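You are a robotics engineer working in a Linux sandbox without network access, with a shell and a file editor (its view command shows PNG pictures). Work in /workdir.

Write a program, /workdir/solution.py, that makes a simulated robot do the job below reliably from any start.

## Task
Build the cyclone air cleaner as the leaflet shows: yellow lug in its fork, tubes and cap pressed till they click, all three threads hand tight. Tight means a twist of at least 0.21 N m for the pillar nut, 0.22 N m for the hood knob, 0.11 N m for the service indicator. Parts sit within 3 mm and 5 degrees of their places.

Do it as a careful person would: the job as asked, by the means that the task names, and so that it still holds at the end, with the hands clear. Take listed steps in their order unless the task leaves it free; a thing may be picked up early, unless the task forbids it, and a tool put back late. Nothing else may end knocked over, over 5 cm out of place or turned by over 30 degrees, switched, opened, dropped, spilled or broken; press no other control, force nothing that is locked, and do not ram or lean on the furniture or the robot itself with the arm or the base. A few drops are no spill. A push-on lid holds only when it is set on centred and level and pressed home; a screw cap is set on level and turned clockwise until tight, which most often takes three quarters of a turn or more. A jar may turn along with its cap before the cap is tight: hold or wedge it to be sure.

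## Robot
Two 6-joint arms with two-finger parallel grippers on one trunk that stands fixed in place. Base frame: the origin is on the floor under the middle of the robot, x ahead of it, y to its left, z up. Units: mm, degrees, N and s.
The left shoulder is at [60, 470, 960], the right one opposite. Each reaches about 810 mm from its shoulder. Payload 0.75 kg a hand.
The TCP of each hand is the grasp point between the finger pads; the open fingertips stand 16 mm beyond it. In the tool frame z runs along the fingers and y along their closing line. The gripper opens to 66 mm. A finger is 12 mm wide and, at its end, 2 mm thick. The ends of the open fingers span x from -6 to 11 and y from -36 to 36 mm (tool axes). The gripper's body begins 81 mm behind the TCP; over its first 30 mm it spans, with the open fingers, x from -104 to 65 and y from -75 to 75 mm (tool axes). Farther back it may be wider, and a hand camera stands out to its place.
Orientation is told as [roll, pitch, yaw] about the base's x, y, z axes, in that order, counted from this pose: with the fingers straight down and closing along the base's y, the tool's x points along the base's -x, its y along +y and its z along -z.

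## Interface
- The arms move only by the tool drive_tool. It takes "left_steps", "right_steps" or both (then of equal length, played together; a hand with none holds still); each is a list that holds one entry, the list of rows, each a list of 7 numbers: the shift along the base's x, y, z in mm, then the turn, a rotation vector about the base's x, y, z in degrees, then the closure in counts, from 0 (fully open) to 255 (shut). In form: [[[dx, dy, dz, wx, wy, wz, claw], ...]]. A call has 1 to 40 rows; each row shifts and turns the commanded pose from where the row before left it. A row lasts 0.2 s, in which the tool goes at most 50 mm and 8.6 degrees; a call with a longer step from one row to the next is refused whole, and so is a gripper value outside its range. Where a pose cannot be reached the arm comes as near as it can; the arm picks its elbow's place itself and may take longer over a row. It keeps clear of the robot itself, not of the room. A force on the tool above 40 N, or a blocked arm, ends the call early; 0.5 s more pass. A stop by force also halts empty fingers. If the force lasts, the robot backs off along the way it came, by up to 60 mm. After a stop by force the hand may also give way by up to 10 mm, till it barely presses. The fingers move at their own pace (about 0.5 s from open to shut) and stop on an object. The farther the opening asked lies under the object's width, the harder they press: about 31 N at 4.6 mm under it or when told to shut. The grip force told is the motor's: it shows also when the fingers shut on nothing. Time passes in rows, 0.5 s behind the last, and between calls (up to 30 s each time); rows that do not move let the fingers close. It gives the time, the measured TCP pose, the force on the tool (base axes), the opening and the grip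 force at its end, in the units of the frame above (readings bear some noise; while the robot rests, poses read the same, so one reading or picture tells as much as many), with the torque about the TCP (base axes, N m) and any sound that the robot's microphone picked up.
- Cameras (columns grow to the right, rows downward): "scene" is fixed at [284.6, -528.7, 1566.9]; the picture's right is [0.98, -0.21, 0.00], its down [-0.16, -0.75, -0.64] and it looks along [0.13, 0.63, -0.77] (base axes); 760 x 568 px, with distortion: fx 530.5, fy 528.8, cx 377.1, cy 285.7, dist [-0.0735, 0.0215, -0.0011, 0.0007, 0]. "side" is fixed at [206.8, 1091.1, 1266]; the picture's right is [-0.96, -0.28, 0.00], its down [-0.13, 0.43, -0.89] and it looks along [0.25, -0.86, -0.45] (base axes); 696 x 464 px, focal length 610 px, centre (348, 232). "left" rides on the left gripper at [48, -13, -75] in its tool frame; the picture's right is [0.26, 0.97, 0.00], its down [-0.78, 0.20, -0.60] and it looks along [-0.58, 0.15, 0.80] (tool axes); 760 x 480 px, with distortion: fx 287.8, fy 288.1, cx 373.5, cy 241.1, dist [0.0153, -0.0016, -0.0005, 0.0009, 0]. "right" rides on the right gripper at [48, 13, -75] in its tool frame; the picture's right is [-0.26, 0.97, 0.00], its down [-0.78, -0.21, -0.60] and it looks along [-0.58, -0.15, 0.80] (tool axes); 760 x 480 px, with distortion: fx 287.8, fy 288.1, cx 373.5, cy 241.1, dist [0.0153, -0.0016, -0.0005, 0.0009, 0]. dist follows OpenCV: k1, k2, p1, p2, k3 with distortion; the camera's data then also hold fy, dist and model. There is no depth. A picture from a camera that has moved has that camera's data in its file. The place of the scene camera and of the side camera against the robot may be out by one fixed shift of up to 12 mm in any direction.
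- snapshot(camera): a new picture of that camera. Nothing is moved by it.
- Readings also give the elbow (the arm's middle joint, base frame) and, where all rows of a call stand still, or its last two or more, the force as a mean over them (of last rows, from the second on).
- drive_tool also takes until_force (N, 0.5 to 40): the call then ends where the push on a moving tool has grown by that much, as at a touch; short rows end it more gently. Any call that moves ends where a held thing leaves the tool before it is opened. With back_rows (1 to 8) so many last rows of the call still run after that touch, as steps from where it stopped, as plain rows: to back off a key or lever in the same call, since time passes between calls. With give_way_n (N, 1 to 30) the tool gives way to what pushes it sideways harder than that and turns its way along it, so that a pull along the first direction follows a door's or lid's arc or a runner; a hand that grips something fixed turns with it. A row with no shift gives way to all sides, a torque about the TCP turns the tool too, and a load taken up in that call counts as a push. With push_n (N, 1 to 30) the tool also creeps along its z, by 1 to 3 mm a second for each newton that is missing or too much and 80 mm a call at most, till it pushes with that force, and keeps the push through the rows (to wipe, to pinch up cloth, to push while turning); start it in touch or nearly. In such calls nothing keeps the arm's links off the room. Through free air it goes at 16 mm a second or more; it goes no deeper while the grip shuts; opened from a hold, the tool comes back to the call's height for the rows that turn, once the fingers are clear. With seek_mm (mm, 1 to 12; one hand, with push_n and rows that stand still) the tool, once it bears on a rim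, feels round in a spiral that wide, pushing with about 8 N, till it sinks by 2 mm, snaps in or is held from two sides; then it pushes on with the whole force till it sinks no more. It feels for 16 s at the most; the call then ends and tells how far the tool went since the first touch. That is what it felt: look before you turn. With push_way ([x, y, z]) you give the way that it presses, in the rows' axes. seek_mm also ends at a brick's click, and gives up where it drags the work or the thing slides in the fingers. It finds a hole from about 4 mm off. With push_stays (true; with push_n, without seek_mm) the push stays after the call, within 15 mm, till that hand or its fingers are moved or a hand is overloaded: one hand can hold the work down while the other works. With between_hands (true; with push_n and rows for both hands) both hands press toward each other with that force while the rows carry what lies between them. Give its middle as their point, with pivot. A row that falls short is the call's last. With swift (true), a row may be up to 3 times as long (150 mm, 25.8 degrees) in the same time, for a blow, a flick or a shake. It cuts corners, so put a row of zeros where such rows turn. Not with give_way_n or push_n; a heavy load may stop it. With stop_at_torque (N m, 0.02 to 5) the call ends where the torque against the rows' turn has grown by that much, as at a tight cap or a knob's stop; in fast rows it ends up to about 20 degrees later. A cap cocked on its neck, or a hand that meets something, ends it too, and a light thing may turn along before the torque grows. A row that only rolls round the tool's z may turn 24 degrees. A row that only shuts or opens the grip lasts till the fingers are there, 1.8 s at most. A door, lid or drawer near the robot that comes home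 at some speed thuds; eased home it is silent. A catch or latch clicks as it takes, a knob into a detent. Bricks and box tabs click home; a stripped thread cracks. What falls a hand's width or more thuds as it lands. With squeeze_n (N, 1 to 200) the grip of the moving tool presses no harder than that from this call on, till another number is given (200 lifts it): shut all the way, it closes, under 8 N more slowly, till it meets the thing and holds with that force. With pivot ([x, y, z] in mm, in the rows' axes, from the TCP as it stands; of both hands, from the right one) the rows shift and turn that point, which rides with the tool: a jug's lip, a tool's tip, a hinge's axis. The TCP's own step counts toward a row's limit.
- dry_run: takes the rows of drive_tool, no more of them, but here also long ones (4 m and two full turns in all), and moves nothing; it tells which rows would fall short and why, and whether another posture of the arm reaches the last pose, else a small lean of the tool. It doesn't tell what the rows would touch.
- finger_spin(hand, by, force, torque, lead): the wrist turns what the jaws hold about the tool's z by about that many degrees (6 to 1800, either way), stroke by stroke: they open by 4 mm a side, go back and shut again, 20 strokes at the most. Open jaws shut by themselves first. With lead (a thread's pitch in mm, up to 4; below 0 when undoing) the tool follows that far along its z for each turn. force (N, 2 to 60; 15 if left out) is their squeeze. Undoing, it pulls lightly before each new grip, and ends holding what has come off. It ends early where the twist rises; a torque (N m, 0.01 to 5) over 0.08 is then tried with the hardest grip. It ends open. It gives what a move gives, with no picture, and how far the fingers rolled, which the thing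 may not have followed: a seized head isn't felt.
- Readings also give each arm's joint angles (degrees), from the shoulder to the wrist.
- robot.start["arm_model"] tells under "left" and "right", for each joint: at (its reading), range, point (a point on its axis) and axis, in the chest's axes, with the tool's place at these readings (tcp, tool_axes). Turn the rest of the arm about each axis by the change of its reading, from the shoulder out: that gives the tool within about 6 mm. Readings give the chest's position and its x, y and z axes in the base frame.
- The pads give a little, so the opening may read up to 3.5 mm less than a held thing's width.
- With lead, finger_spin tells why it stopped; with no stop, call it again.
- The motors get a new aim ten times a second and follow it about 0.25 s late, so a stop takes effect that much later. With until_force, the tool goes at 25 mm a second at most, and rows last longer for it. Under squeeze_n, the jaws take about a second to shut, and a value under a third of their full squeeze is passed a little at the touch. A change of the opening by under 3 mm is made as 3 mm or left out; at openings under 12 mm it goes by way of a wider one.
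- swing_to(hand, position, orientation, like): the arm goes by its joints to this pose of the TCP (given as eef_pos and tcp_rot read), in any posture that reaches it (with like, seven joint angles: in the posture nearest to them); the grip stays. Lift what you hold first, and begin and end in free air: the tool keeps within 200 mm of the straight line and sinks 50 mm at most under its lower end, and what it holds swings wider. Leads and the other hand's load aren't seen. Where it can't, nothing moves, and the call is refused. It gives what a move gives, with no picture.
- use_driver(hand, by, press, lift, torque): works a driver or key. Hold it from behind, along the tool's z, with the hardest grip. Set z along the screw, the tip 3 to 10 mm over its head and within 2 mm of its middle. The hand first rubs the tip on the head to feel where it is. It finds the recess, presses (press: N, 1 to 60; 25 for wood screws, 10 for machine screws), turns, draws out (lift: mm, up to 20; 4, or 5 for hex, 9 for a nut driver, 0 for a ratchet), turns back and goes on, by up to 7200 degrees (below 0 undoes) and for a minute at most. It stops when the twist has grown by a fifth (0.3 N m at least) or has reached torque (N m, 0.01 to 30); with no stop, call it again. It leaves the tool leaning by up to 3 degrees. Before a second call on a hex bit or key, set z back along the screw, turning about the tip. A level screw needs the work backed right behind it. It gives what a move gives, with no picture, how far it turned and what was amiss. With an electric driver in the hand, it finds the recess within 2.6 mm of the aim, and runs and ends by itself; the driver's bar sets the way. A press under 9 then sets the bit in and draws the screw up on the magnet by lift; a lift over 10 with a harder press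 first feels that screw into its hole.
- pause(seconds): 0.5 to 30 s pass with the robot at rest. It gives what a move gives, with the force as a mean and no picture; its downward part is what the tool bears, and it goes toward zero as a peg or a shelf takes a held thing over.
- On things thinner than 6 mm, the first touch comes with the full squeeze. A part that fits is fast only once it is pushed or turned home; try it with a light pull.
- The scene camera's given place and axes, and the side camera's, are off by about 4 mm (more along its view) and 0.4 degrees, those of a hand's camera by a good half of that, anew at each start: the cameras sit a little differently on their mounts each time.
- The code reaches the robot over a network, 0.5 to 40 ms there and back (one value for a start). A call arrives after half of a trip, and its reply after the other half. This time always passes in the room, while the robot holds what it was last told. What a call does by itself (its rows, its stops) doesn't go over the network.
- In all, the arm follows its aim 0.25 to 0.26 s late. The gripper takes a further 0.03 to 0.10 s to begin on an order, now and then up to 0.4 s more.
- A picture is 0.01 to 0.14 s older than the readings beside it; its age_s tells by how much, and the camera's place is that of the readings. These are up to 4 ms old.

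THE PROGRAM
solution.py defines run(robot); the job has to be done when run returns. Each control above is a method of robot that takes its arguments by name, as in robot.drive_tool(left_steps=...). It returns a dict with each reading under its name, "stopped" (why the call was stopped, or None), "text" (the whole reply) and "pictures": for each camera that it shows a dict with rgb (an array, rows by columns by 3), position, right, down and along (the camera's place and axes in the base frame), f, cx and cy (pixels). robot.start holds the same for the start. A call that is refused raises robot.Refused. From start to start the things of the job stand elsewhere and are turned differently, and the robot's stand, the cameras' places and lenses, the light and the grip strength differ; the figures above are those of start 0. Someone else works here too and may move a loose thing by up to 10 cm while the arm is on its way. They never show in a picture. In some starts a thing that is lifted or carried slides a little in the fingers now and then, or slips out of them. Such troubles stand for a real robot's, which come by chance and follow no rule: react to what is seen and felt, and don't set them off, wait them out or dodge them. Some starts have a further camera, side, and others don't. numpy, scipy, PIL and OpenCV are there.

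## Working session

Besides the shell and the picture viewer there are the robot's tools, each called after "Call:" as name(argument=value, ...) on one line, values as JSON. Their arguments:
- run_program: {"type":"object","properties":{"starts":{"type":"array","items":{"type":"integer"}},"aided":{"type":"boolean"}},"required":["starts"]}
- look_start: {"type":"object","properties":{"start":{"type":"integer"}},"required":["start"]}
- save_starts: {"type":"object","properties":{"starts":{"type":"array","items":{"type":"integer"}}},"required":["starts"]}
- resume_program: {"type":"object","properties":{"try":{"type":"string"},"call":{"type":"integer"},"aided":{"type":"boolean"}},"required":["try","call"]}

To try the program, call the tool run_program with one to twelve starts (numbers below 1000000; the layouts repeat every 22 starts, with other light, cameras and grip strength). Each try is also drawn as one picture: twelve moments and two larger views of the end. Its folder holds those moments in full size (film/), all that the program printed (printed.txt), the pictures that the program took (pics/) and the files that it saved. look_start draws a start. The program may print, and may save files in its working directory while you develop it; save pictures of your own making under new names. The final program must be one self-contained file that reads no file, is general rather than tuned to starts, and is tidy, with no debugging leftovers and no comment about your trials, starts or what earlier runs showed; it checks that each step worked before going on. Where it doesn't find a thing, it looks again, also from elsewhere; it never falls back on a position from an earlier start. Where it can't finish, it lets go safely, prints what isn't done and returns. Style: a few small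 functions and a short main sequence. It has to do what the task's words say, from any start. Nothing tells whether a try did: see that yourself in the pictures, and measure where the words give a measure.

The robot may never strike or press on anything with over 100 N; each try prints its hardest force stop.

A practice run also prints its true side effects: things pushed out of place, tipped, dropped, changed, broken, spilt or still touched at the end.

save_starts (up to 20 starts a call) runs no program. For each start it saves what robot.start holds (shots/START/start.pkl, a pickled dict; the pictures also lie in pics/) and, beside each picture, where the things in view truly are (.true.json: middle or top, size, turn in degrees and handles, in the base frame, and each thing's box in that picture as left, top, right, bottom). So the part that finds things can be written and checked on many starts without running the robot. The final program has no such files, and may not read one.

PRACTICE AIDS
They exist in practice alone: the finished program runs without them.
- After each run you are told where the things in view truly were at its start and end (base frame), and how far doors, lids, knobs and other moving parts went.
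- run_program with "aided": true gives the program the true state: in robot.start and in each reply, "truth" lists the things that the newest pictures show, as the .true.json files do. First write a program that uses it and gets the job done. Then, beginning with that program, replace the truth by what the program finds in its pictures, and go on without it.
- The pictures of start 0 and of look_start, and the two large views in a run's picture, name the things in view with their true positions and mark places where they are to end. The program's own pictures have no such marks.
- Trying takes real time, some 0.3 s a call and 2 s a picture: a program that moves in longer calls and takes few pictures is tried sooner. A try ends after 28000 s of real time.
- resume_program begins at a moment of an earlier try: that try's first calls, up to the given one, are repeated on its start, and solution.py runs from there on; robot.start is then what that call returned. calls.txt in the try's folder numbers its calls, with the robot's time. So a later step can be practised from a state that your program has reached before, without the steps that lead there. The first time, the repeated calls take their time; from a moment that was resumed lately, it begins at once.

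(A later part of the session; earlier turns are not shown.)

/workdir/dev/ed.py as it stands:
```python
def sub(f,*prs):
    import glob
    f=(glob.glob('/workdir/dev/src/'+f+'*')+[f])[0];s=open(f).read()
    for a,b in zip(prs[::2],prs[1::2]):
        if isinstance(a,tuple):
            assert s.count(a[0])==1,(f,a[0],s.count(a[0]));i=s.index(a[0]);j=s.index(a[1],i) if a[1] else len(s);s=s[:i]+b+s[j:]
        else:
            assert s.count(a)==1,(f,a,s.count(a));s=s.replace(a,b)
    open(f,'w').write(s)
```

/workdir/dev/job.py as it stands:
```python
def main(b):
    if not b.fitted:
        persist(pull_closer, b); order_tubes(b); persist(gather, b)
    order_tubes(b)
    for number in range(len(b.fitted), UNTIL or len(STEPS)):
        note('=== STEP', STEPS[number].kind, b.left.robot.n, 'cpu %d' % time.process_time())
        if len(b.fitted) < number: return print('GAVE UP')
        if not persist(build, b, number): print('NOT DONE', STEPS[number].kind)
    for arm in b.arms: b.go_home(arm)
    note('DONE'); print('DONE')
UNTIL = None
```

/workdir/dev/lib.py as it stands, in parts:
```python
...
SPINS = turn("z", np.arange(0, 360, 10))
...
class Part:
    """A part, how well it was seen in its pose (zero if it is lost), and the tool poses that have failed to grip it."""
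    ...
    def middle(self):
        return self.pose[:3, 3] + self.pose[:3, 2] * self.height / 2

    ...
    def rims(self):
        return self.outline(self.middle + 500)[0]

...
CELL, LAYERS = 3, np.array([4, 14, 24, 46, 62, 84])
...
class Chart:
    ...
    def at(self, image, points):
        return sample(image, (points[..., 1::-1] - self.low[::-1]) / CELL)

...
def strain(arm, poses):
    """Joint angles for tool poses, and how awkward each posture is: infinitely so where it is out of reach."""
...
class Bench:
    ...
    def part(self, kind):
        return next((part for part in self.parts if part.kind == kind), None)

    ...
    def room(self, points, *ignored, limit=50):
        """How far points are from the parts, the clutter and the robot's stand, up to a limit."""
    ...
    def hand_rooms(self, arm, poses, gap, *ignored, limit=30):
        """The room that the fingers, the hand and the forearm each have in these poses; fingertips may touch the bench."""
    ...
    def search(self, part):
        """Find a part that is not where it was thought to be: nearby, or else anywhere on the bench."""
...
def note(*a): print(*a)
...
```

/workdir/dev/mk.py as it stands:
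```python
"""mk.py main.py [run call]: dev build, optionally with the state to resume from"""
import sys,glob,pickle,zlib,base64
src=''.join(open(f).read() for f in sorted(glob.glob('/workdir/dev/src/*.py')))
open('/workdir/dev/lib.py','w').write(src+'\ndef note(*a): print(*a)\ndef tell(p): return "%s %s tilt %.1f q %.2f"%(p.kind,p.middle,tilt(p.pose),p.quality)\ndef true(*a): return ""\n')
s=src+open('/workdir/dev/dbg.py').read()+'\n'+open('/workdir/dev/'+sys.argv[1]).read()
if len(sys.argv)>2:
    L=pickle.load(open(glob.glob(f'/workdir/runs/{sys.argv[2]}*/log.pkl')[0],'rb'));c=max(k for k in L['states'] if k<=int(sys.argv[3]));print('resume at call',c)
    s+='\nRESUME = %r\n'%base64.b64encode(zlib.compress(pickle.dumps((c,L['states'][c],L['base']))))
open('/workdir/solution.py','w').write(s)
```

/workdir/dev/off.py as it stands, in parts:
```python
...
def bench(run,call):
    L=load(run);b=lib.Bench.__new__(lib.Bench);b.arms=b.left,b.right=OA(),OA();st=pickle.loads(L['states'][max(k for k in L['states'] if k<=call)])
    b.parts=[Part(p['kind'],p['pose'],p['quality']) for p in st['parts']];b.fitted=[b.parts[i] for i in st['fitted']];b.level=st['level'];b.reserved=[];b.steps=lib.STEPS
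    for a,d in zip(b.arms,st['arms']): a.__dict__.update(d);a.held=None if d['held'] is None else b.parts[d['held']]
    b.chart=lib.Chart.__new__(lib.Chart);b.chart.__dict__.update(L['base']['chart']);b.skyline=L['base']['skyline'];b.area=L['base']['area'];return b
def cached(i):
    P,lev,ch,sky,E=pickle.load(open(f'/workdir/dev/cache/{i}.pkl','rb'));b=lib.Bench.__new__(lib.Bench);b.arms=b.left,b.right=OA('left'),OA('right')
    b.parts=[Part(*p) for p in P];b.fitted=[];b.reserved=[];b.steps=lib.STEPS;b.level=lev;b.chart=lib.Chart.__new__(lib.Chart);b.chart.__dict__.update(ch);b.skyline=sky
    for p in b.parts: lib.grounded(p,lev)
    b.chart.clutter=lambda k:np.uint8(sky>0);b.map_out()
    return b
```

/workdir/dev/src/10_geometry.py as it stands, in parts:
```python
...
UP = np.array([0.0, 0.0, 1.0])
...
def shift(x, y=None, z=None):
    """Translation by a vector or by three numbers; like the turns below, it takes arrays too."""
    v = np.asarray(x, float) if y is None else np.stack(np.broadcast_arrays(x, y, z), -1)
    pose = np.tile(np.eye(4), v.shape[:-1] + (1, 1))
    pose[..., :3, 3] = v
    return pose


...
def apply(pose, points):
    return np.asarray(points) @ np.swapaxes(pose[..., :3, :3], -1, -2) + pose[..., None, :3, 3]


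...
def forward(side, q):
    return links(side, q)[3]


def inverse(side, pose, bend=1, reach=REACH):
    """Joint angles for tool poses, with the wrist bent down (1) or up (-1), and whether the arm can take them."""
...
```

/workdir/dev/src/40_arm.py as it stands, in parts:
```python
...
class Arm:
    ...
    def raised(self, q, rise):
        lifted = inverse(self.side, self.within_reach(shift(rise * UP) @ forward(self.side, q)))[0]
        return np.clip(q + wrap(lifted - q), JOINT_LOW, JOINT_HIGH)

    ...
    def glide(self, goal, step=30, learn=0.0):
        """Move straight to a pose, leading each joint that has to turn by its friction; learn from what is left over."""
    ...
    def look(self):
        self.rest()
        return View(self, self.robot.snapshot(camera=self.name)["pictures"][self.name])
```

View /workdir/v/a.png

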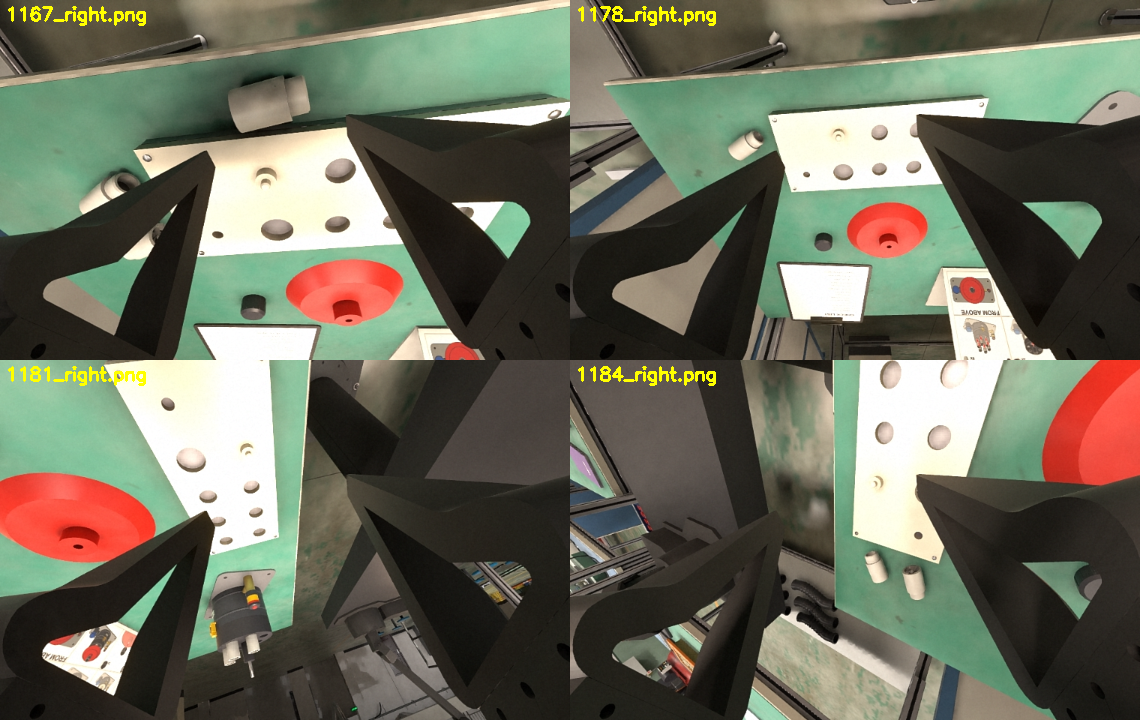

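```bash
cd /workdir/dev; cat > drops.py <<'E'
import re,glob,numpy as np
for f in sorted(glob.glob('/workdir/runs/04[4-9]_*/trace.txt')+glob.glob('/workdir/runs/05*/trace.txt')):
    L=open(f).read().split('\n');n=0
    for i,l in enumerate(L):
        if l.startswith('TROUBLE') and 'slipped' in l and n<2:
            n+=1;kind=l.split()[2]
            p=next((re.search(r' p \[(.*?)\]',x) for x in L[i::-1] if ' p [' in x),None)
            s=next((x for x in L[i:] if x.startswith('SEARCH') and 'TRUE' in x),'')
            t=re.search(r'TRUE \D+ \[(.*?)\]',s)
            if p and t:
                p=np.array(p[1].split(),float);t=np.array(t[1].split(','),float)
                print(f.split('/')[3].replace('start',''),kind,p.round(),t,'moved %.0f'%np.linalg.norm((t-p)[:2]))
E
python drops.py
```

```text
045_10 safety [377. 330. 845.] [379. 330. 769.] moved 2
045_11 nut [484. 349. 889.] [454. 338. 752.] moved 32
045_17 nut [409. 578. 820.] [409. 633. 751.] moved 55
045_9 indicator [532. 145. 888.] [426. 198. 754.] moved 118
045_9 safety [414. 135. 834.] [411. 138. 769.] moved 5
047_15 indicator [332. -96. 814.] [318. -66. 754.] moved 33
047_18 indicator [420.  31. 848.] [624. -45. 754.] moved 217
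047_25 nut [450. -26. 778.] [483.  -8. 811.] moved 37
047_9 washer [ 330. -145.  810.] [ 333. -150.  768.] moved 5
048_34 tube [414. -86. 800.] [409. -90. 770.] moved 7
048_34 tube [362.  31. 923.] [409. -90. 770.] moved 130
048_35 indicator [405. -68. 831.] [376. -58. 772.] moved 30
048_47 nut [ 487. -328.  810.] [ 498. -293.  751.] moved 36
049_50 safety [480. 318. 942.] [481. 379. 768.] moved 61
049_50 safety [379. -58. 848.] [374. -75. 787.] moved 18
049_53 indicator [ 366. -268.  807.] [ 369. -269.  754.] moved 3
049_53 nut [370. 109. 818.] [297. 150. 751.] moved 83
049_57 tube [400. 109. 817.] [471.  94. 752.] moved 72
049_65 safety [409. 332. 890.] [403. 334. 769.] moved 6
050_60 head [660. 505. 980.] [669. 533. 786.] moved 30
050_60 tube [ 580. -222.  816.] [ 618. -269.  752.] moved 61
050_61 washer [ 358. -123.  777.] [ 347. -150.  768.] moved 29
050_64 indicator [376.   2. 835.] [398.  14. 769.] moved 25
050_68 nut [328. -88. 813.] [ 158. -291.   11.] moved 265
050_68 nut [488. 344. 878.] [ 158. -291.   11.] moved 716
050_76 nut [392. 102. 963.] [482. 283. 752.] moved 202
050_76 tube [396. 102. 837.] [393.  97. 763.] moved 6
```

```bash
cd /workdir/dev; grep -l -i crack ../runs/04[4-9]_*/trace.txt ../runs/050_*/trace.txt; cat off.py; cat t_plan.py | head -40
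```

```text
"""offline robot: swings are perfect"""
from rv import *
class OA(lib.Arm):
    quiet=False
    def __init__(s,n='left'):
        s.name=n;s.side=1 if n=='right' else -1;s.error=np.zeros(12);s.gain=np.ones(3);s.held=None;s.grasp=None;s.gap=66;s.load=0
        s.home=lib.inverse(s.side,lib.outward(s.side,(270,-520*s.side,1080)))[0];s.read=s.home
    def swing(s,q):
        if not s.quiet: print('swing',s.name,q,lib.forward(s.side,q)[:3,3])
        s.read=q-s.offset
def bench(run,call):
    L=load(run);b=lib.Bench.__new__(lib.Bench);b.arms=b.left,b.right=OA(),OA();st=pickle.loads(L['states'][max(k for k in L['states'] if k<=call)])
    b.parts=[Part(p['kind'],p['pose'],p['quality']) for p in st['parts']];b.fitted=[b.parts[i] for i in st['fitted']];b.level=st['level'];b.reserved=[];b.steps=lib.STEPS
    for a,d in zip(b.arms,st['arms']): a.__dict__.update(d);a.held=None if d['held'] is None else b.parts[d['held']]
    b.chart=lib.Chart.__new__(lib.Chart);b.chart.__dict__.update(L['base']['chart']);b.skyline=L['base']['skyline'];b.area=L['base']['area'];return b
def cached(i):
    P,lev,ch,sky,E=pickle.load(open(f'/workdir/dev/cache/{i}.pkl','rb'));b=lib.Bench.__new__(lib.Bench);b.arms=b.left,b.right=OA('left'),OA('right')
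    b.parts=[Part(*p) for p in P];b.fitted=[];b.reserved=[];b.steps=lib.STEPS;b.level=lev;b.chart=lib.Chart.__new__(lib.Chart);b.chart.__dict__.update(ch);b.skyline=sky
    for p in b.parts: lib.grounded(p,lev)
    b.chart.clutter=lambda k:np.uint8(sky>0);b.map_out()
    return b
"""plan the whole job offline with perfect execution"""
from off import *
import time
OA.quiet=True;V='-v' in sys.argv;OUT=[]
lib.note=(lambda *a:print(*a)) if V else (lambda *a:None)
def trav(b,arm,pose):
    try: b.travel(arm,pose)
    except lib.Trouble as e: OUT.append('!NOWAY');arm.read=lib.inverse(arm.side,pose)[0]
    q=arm.q
    if ((q<lib.JOINT_LOW-5)|(q>lib.JOINT_HIGH+6)).any(): OUT.append('!LIM%s'%q.round())
def take(b,m):
    a=m.arm;p=m.part;p.pose=lib.skewed(p,m.grip,m.skew);trav(b,a,a.backed_off(p.pose@m.grip,35+p.radius));a.read=lib.inverse(a.side,p.pose@m.grip)[0];a.held=p;a.grasp=inv(m.grip);a.gap=lib.grip_width(p,m.grip);a.read=a.raised(a.q,50);return True
def down(b,a,g,above=10):
    trav(b,a,lib.forward(a.side,a.raised(lib.inverse(a.side,shift(0,0,above)@g@inv(a.grasp))[0],25)));a.held.pose=g;a.read=lib.inverse(a.side,a.backed_off(g@inv(a.grasp),50))[0];a.held=None;a.gap=66
def park(b,m):
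    p=m.part;OUT.append('(%s%s%d%s)'%(p.kind[:3],m.arm.name[0].upper(),m.cost,'_'*int(tilt(m.goal)>45)+'e'*int(abs(m.grip[2,1])>.5)+'r'*int(m.goal[2,3]>b.level+17)+'s%d'%m.skew*(m.skew!=0)));take(b,m);down(b,m.arm,m.goal)
    if V: print('   park',p.kind,m.arm.name,p.middle,tilt(m.grip@lib.DOWN))
def pull(b,s,e):
    C=b.part('canister');trav(b,b.left,b.left.backed_off(s,55));OUT.append('PULL%d/%d'%(norm((e-s)[:3,3]),tilt(s@lib.DOWN)));r=b.hand_rooms(b.left,np.array([s,e]),26,C)
    if r.min()<3: OUT.append('!ROOM%d'%r.min())
    C.pose=e@inv(s)@C.pose;b.left.read=lib.inverse(-1,b.left.backed_off(e,50))[0]
lib.take,lib.park,lib.pull=take,park,pull
for i in [int(a) for a in sys.argv[1:] if a!='-v']*(__name__=='__main__'):
    b=cached(i);OUT.clear();t0=time.time();b.search=lambda p:OUT.append('?'+p.kind[:3])
    for p in b.parts:
        if p.kind in('tube','nut') and min(norm(p.middle-t['c']) for t in tru(i) if t['kind']==p.kind)>40: b.parts.remove(p)
    try: lib.pull_closer(b);lib.order_tubes(b);OUT.append('G');lib.gather(b);OUT.append('|')
    except lib.Trouble as e: OUT.append('!!'+str(e))
    for s in b.steps:
        if not [p for p in b.loose() if p.kind==s.kind]: continue
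        try:
            m=lib.fetch(b,s);p=m.part;down(b,b.left,m.goal,s.above);OUT.append('%s%d'%(s.kind[:3],m.cost))
        except lib.Trouble as e: OUT.append('!!'+str(e));p=[p for p in b.loose() if p.kind==s.kind][0];p.pose=s.seat(b)
        b.fitted.append(p)
    print(i,'%ds'%(time.time()-t0),*[k+('x%d'%n if (n:=len(list(g)))>1 else '') for k,g in lib.itertools.groupby(o.replace("the ",'').replace(" can't be picked up",'') for o in OUT if not(o[:3].isalpha() and o[3:].isdigit() and int(o[3:])<7))],flush=True)
```

```bash
cd /workdir/dev; export OMP_NUM_THREADS=1 OPENBLAS_NUM_THREADS=1; cp -r src src_v1; python - <<'E'
from ed import sub
sub('60','''            rooms = self.hand_rooms(arm, poses, arm.gap, arm.held)
            if arm.held:
                load = apply(poses @ arm.grasp, Part(arm.held.kind, np.eye(4)).rims[::3])
                rooms = np.vstack([rooms, self.room(load, arm.held).min(-1), load[..., 2].min(-1) - self.level])
''','''            rooms = self.rooms(arm, poses)
''','''    def travel(self, arm, pose):''','''    def rooms(self, arm, poses):
        """The room that the arm has in these poses, and the room of what it holds."""
        rooms = self.hand_rooms(arm, poses, arm.gap, arm.held)
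        if arm.held:
            load = apply(poses @ arm.grasp, Part(arm.held.kind, np.eye(4)).rims[::3])
            rooms = np.vstack([rooms, self.room(load, arm.held).min(-1), load[..., 2].min(-1) - self.level])
        return rooms

    def inland(self, points):
        """How far points are from the bench's edge."""
        return self.chart.at(CELL * cv2.distanceTransform(self.chart.bench, cv2.DIST_L2, 5), points)

    def travel(self, arm, pose):''')
sub('75',('def bring(bench, arm, pose):','    bench.travel(arm, forward(arm.side, arm.raised(inverse'),'''def way_inland(bench, arm):
    """For a held part near the bench's edge: a free way up and away from that edge, as its first and last tool pose."""
    ways = apply(SPINS[::2], [(45, 0, 50), (70, 0, 50), (95, 0, 50)]).reshape(-1, 3)
    gains = bench.inland(arm.held.middle + ways).clip(max=140) - bench.inland(arm.held.middle)
    for k in np.argsort(norm(ways, axis=1) / 10 - gains):
        poses = shift(np.linspace(28 * UP, ways[k], 10)) @ arm.pose
        if gains[k] > 20 and np.isfinite(strain(arm, poses)[1]).all() and bench.rooms(arm, poses).min() > 7:
            note('  inland', ways[k], 'gain %.0f' % gains[k])  # DEV
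            return poses[0], poses[-1]
    return ()


def lift(bench, arm):
    """Lift the held part: off the pillar if it is on it, and so that it is carried over the bench, not along its edge."""
    place = (arm.pose @ arm.grasp - bench.part("canister").pose)[:3, 3]
    rise = max(215 - place[2], 0) if norm(place[:2]) < 25 else 50
    way = way_inland(bench, arm) if norm(place[:2]) > 25 else ()
    for pose in way or [forward(arm.side, arm.raised(arm.q, rise))]:
        arm.glide(pose, 10)


def bring(bench, arm, pose):
    """Lift the held part, carry it to a little over a pose, and look."""
    lift(bench, arm)
''')
E
python mk.py job.py; cat > t_in.py <<'E'
from off import *
import cv2
ims=[]
for i in range(0,22,2):
    b=cached(i);m=np.dstack([b.chart.bench*120]*3).astype(np.uint8);m[b.chart.layers[0][0]>0.5]+=np.uint8([0,100,0]) if hasattr(b.chart,'layers') else 0
    for p in b.parts:
        c=((p.middle[1::-1]-b.chart.low[::-1])/3).astype(int);cv2.circle(m,tuple(c.tolist()),4,(0,0,255),-1)
    ims.append(m)
    print(i,sorted(int(b.inland(p.middle)) for p in b.parts if p.kind in lib.HOLDS)[:8])
ims.append(0*ims[0]);cv2.imwrite('/workdir/v/a.png',np.vstack([np.hstack(ims[k:k+3]) for k in range(0,12,3)]))
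E
python t_in.py 2>&1 | tail -14
```

```text
Traceback (most recent call last):
  File "/workdir/dev/t_in.py", line 5, in <module>
    b=cached(i);m=np.dstack([b.chart.bench*120]*3).astype(np.uint8);m[b.chart.layers[0][0]>0.5]+=np.uint8([0,100,0]) if hasattr(b.chart,'layers') else 0
                                                                      ^^^^^^^^^^^^^^
AttributeError: 'Chart' object has no attribute 'layers'
```

```bash
cd /workdir/dev; export OMP_NUM_THREADS=1 OPENBLAS_NUM_THREADS=1; sed -i 's/;m\[b.chart.layers.*$//' t_in.py; python t_in.py 2>&1 | tail -14
```

```text
0 [25, 42, 43, 63, 90, 91, 92, 105]
2 [8, 22, 27, 33, 78, 79, 79, 109]
4 [19, 19, 24, 27, 65, 80, 85, 89]
6 [33, 39, 87, 94, 122, 124, 137, 184]
8 [9, 18, 30, 34, 62, 63, 99, 109]
10 [16, 29, 29, 78, 78, 85, 98, 108]
12 [23, 63, 74, 80, 83, 86, 117, 127]
14 [5, 14, 21, 26, 28, 113, 121, 135]
16 [33, 62, 65, 84, 95, 115, 124, 155]
18 [44, 77, 87, 98, 101, 124, 142, 153]
20 [14, 22, 61, 79, 94, 95, 116, 144]
```

View /workdir/v/a.png

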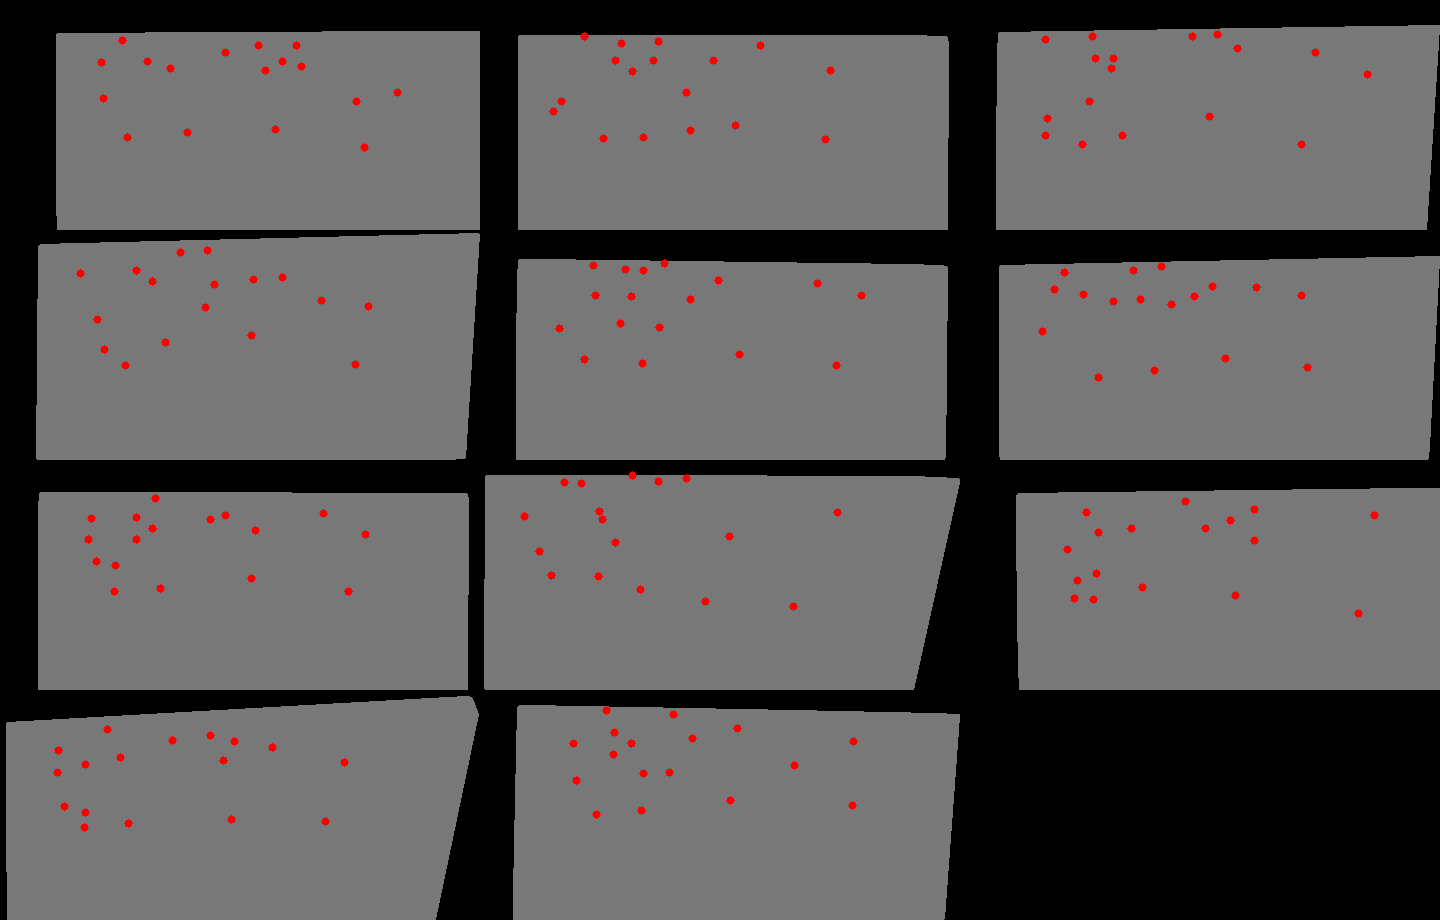

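```bash
cd /workdir/dev; export OMP_NUM_THREADS=1 OPENBLAS_NUM_THREADS=1; python - <<'E'
s=open('t_plan.py').read()
s=s.replace("a.read=a.raised(a.q,50);return True","""t=time.time();w=lib.way_inland(b,a);i0=b.inland(p.middle);TT.append(time.time()-t)
    a.read=lib.inverse(a.side,w[-1])[0] if w else a.raised(a.q,50)
    if i0<100: IN.append('%s%s:%d>%d'%(p.kind[:3],a.name[0],i0,b.inland((a.pose@a.grasp@shift(0,0,p.height/2))[:3,3])))
    return True""").replace("OUT=[]","OUT=[];IN=[];TT=[]")
s+="    print('    ',*IN,'t %.2f'%max(TT),flush=True);IN.clear()\n"
open('t_plan.py','w').write(s)
E
timeout 560 python t_plan.py 2 4 8 14 20 18 2>&1 | tail -20 | cut -c1-330
```

```text
2 32s (safL4) PULL140/0 G | (capR6) (nutL19_) (nutL7) (tubL13_e) (tubR8_r) (tubR12_r) (hooR6r) (knoR4)
     safl:33>128 capl:64>159 indl:78>148 wasl:79>145 nutl:27>122 nutl:76>145 tubl:79>149 tubl:22>22 tubr:8>103 knol:76>123 t 0.09
4 35s PULL170/0 G | (capR5) (indR9_) (nutR13_) (nutL7) tub7 (tubL9_) (tubR10_r) (tubR9_) (hooR5r) (knoR9_r) (knoL5)
     indr:19>92 indl:94>139 safl:80>150 wasl:85>153 nutr:27>122 tubl:19>114 tubl:89>159 tubl:24>119 tubl:65>135 tubl:94>139 t 0.09
8 41s PULL80/0 G | (capR6) (indL17_e) (wasR11) (nutL11_) (nutL7) tub12 (tubR12_er) (tubR8_r) (tubR14_er) (hooR5r) (knoR4)
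     capl:40>135 indl:34>120 safl:63>158 mail:99>144 wasl:40>135 nutl:9>104 nutl:94>139 tubl:62>157 tubr:30>120 tubr:18>114 knol:88>123 t 0.09
14 56s G | (capR4) (indR10_r) (wasR9) (nutR24_) (nutL11_) (nutL7) (tubL8_) (tubL7_) (tubR9_)x2 (tubR15_er) (tubR10_) (hooR6r) (knoR3)
     indr:28>117 tubl:14>86 tubl:21>66 tubr:5>100 tubr:26>121 knol:76>118 t 0.09
20 40s (safL3) PULL59/0 G (tubL7_) | (capR7) (indR10_r) (nutL13_) (nutL8) tub8 (tubL11_e) (tubR9_r) (tubR11_r) (hooR9)
     tubl:61>134 indr:14>109 mail:94>139 wasl:79>144 nutl:95>140 nutl:91>161 tubl:85>138 knol:22>117 t 0.09
18 46s (safL5) (tubL7_) (tubL8_) PULL140/0 G (tubL8_) | (capR5) (indL12_e) (wasR9) (nutR16_) (nutL11_) (nutL7) (tubR12_e) (tubR7_) (tubR9_) (hooR10r) (hooL5) (knoR4)
     tubl:97>142 indl:87>157 tubl:77>122 tubr:44>120 tubr:98>143 knol:91>133 t 0.09
```

```bash
cd /workdir/dev; python - <<'E'
from ed import sub
sub('75',('    rise = max(215 - place[2], 0) if norm','\n\ndef bring('),'''    if norm(place[:2]) < 25:
        return arm.glide(forward(arm.side, arm.raised(arm.q, max(215 - place[2], 0))), 10)
    for pose in way_inland(bench, arm) or [forward(arm.side, arm.raised(arm.q, 50))]:
        arm.glide(pose, 10)
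''')
E
grep -n -A32 "^def way_inland" src/75_handle.py; python mk.py job.py
```

```text
94:def way_inland(bench, arm):
95-    """For a held part near the bench's edge: a free way up and away from that edge, as its first and last tool pose."""
96-    ways = apply(SPINS[::2], [(45, 0, 50), (70, 0, 50), (95, 0, 50)]).reshape(-1, 3)
97-    gains = bench.inland(arm.held.middle + ways).clip(max=140) - bench.inland(arm.held.middle)
98-    for k in np.argsort(norm(ways, axis=1) / 10 - gains):
99-        poses = shift(np.linspace(28 * UP, ways[k], 10)) @ arm.pose
100-        if gains[k] > 20 and np.isfinite(strain(arm, poses)[1]).all() and bench.rooms(arm, poses).min() > 7:
101-            note('  inland', ways[k], 'gain %.0f' % gains[k])  # DEV
102-            return poses[0], poses[-1]
103-    return ()
104-
105-
106-def lift(bench, arm):
107-    """Lift the held part: off the pillar if it is on it, and so that it is carried over the bench, not along its edge."""
108-    place = (arm.pose @ arm.grasp - bench.part("canister").pose)[:3, 3]
109-    if norm(place[:2]) < 25:
110-        return arm.glide(forward(arm.side, arm.raised(arm.q, max(215 - place[2], 0))), 10)
111-    for pose in way_inland(bench, arm) or [forward(arm.side, arm.raised(arm.q, 50))]:
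112-        arm.glide(pose, 10)
113-
114-
115-def bring(bench, arm, pose):
116-    """Lift the held part, carry it to a little over a pose, and look."""
117-    lift(bench, arm)
118-    bench.travel(arm, forward(arm.side, arm.raised(inverse(arm.side, pose @ inv(arm.grasp))[0], 25)))
119-    view = arm.look()
120-    check_way_up(bench, arm, view, check_hand(bench, arm, view))
121-    return view
122-
123-
124-def set_down(bench, arm, goal):
125-    bring(bench, arm, shift(10 * UP) @ goal)
126-    arm.settle(shift(8 * UP) @ goal @ inv(arm.grasp), 2)
```

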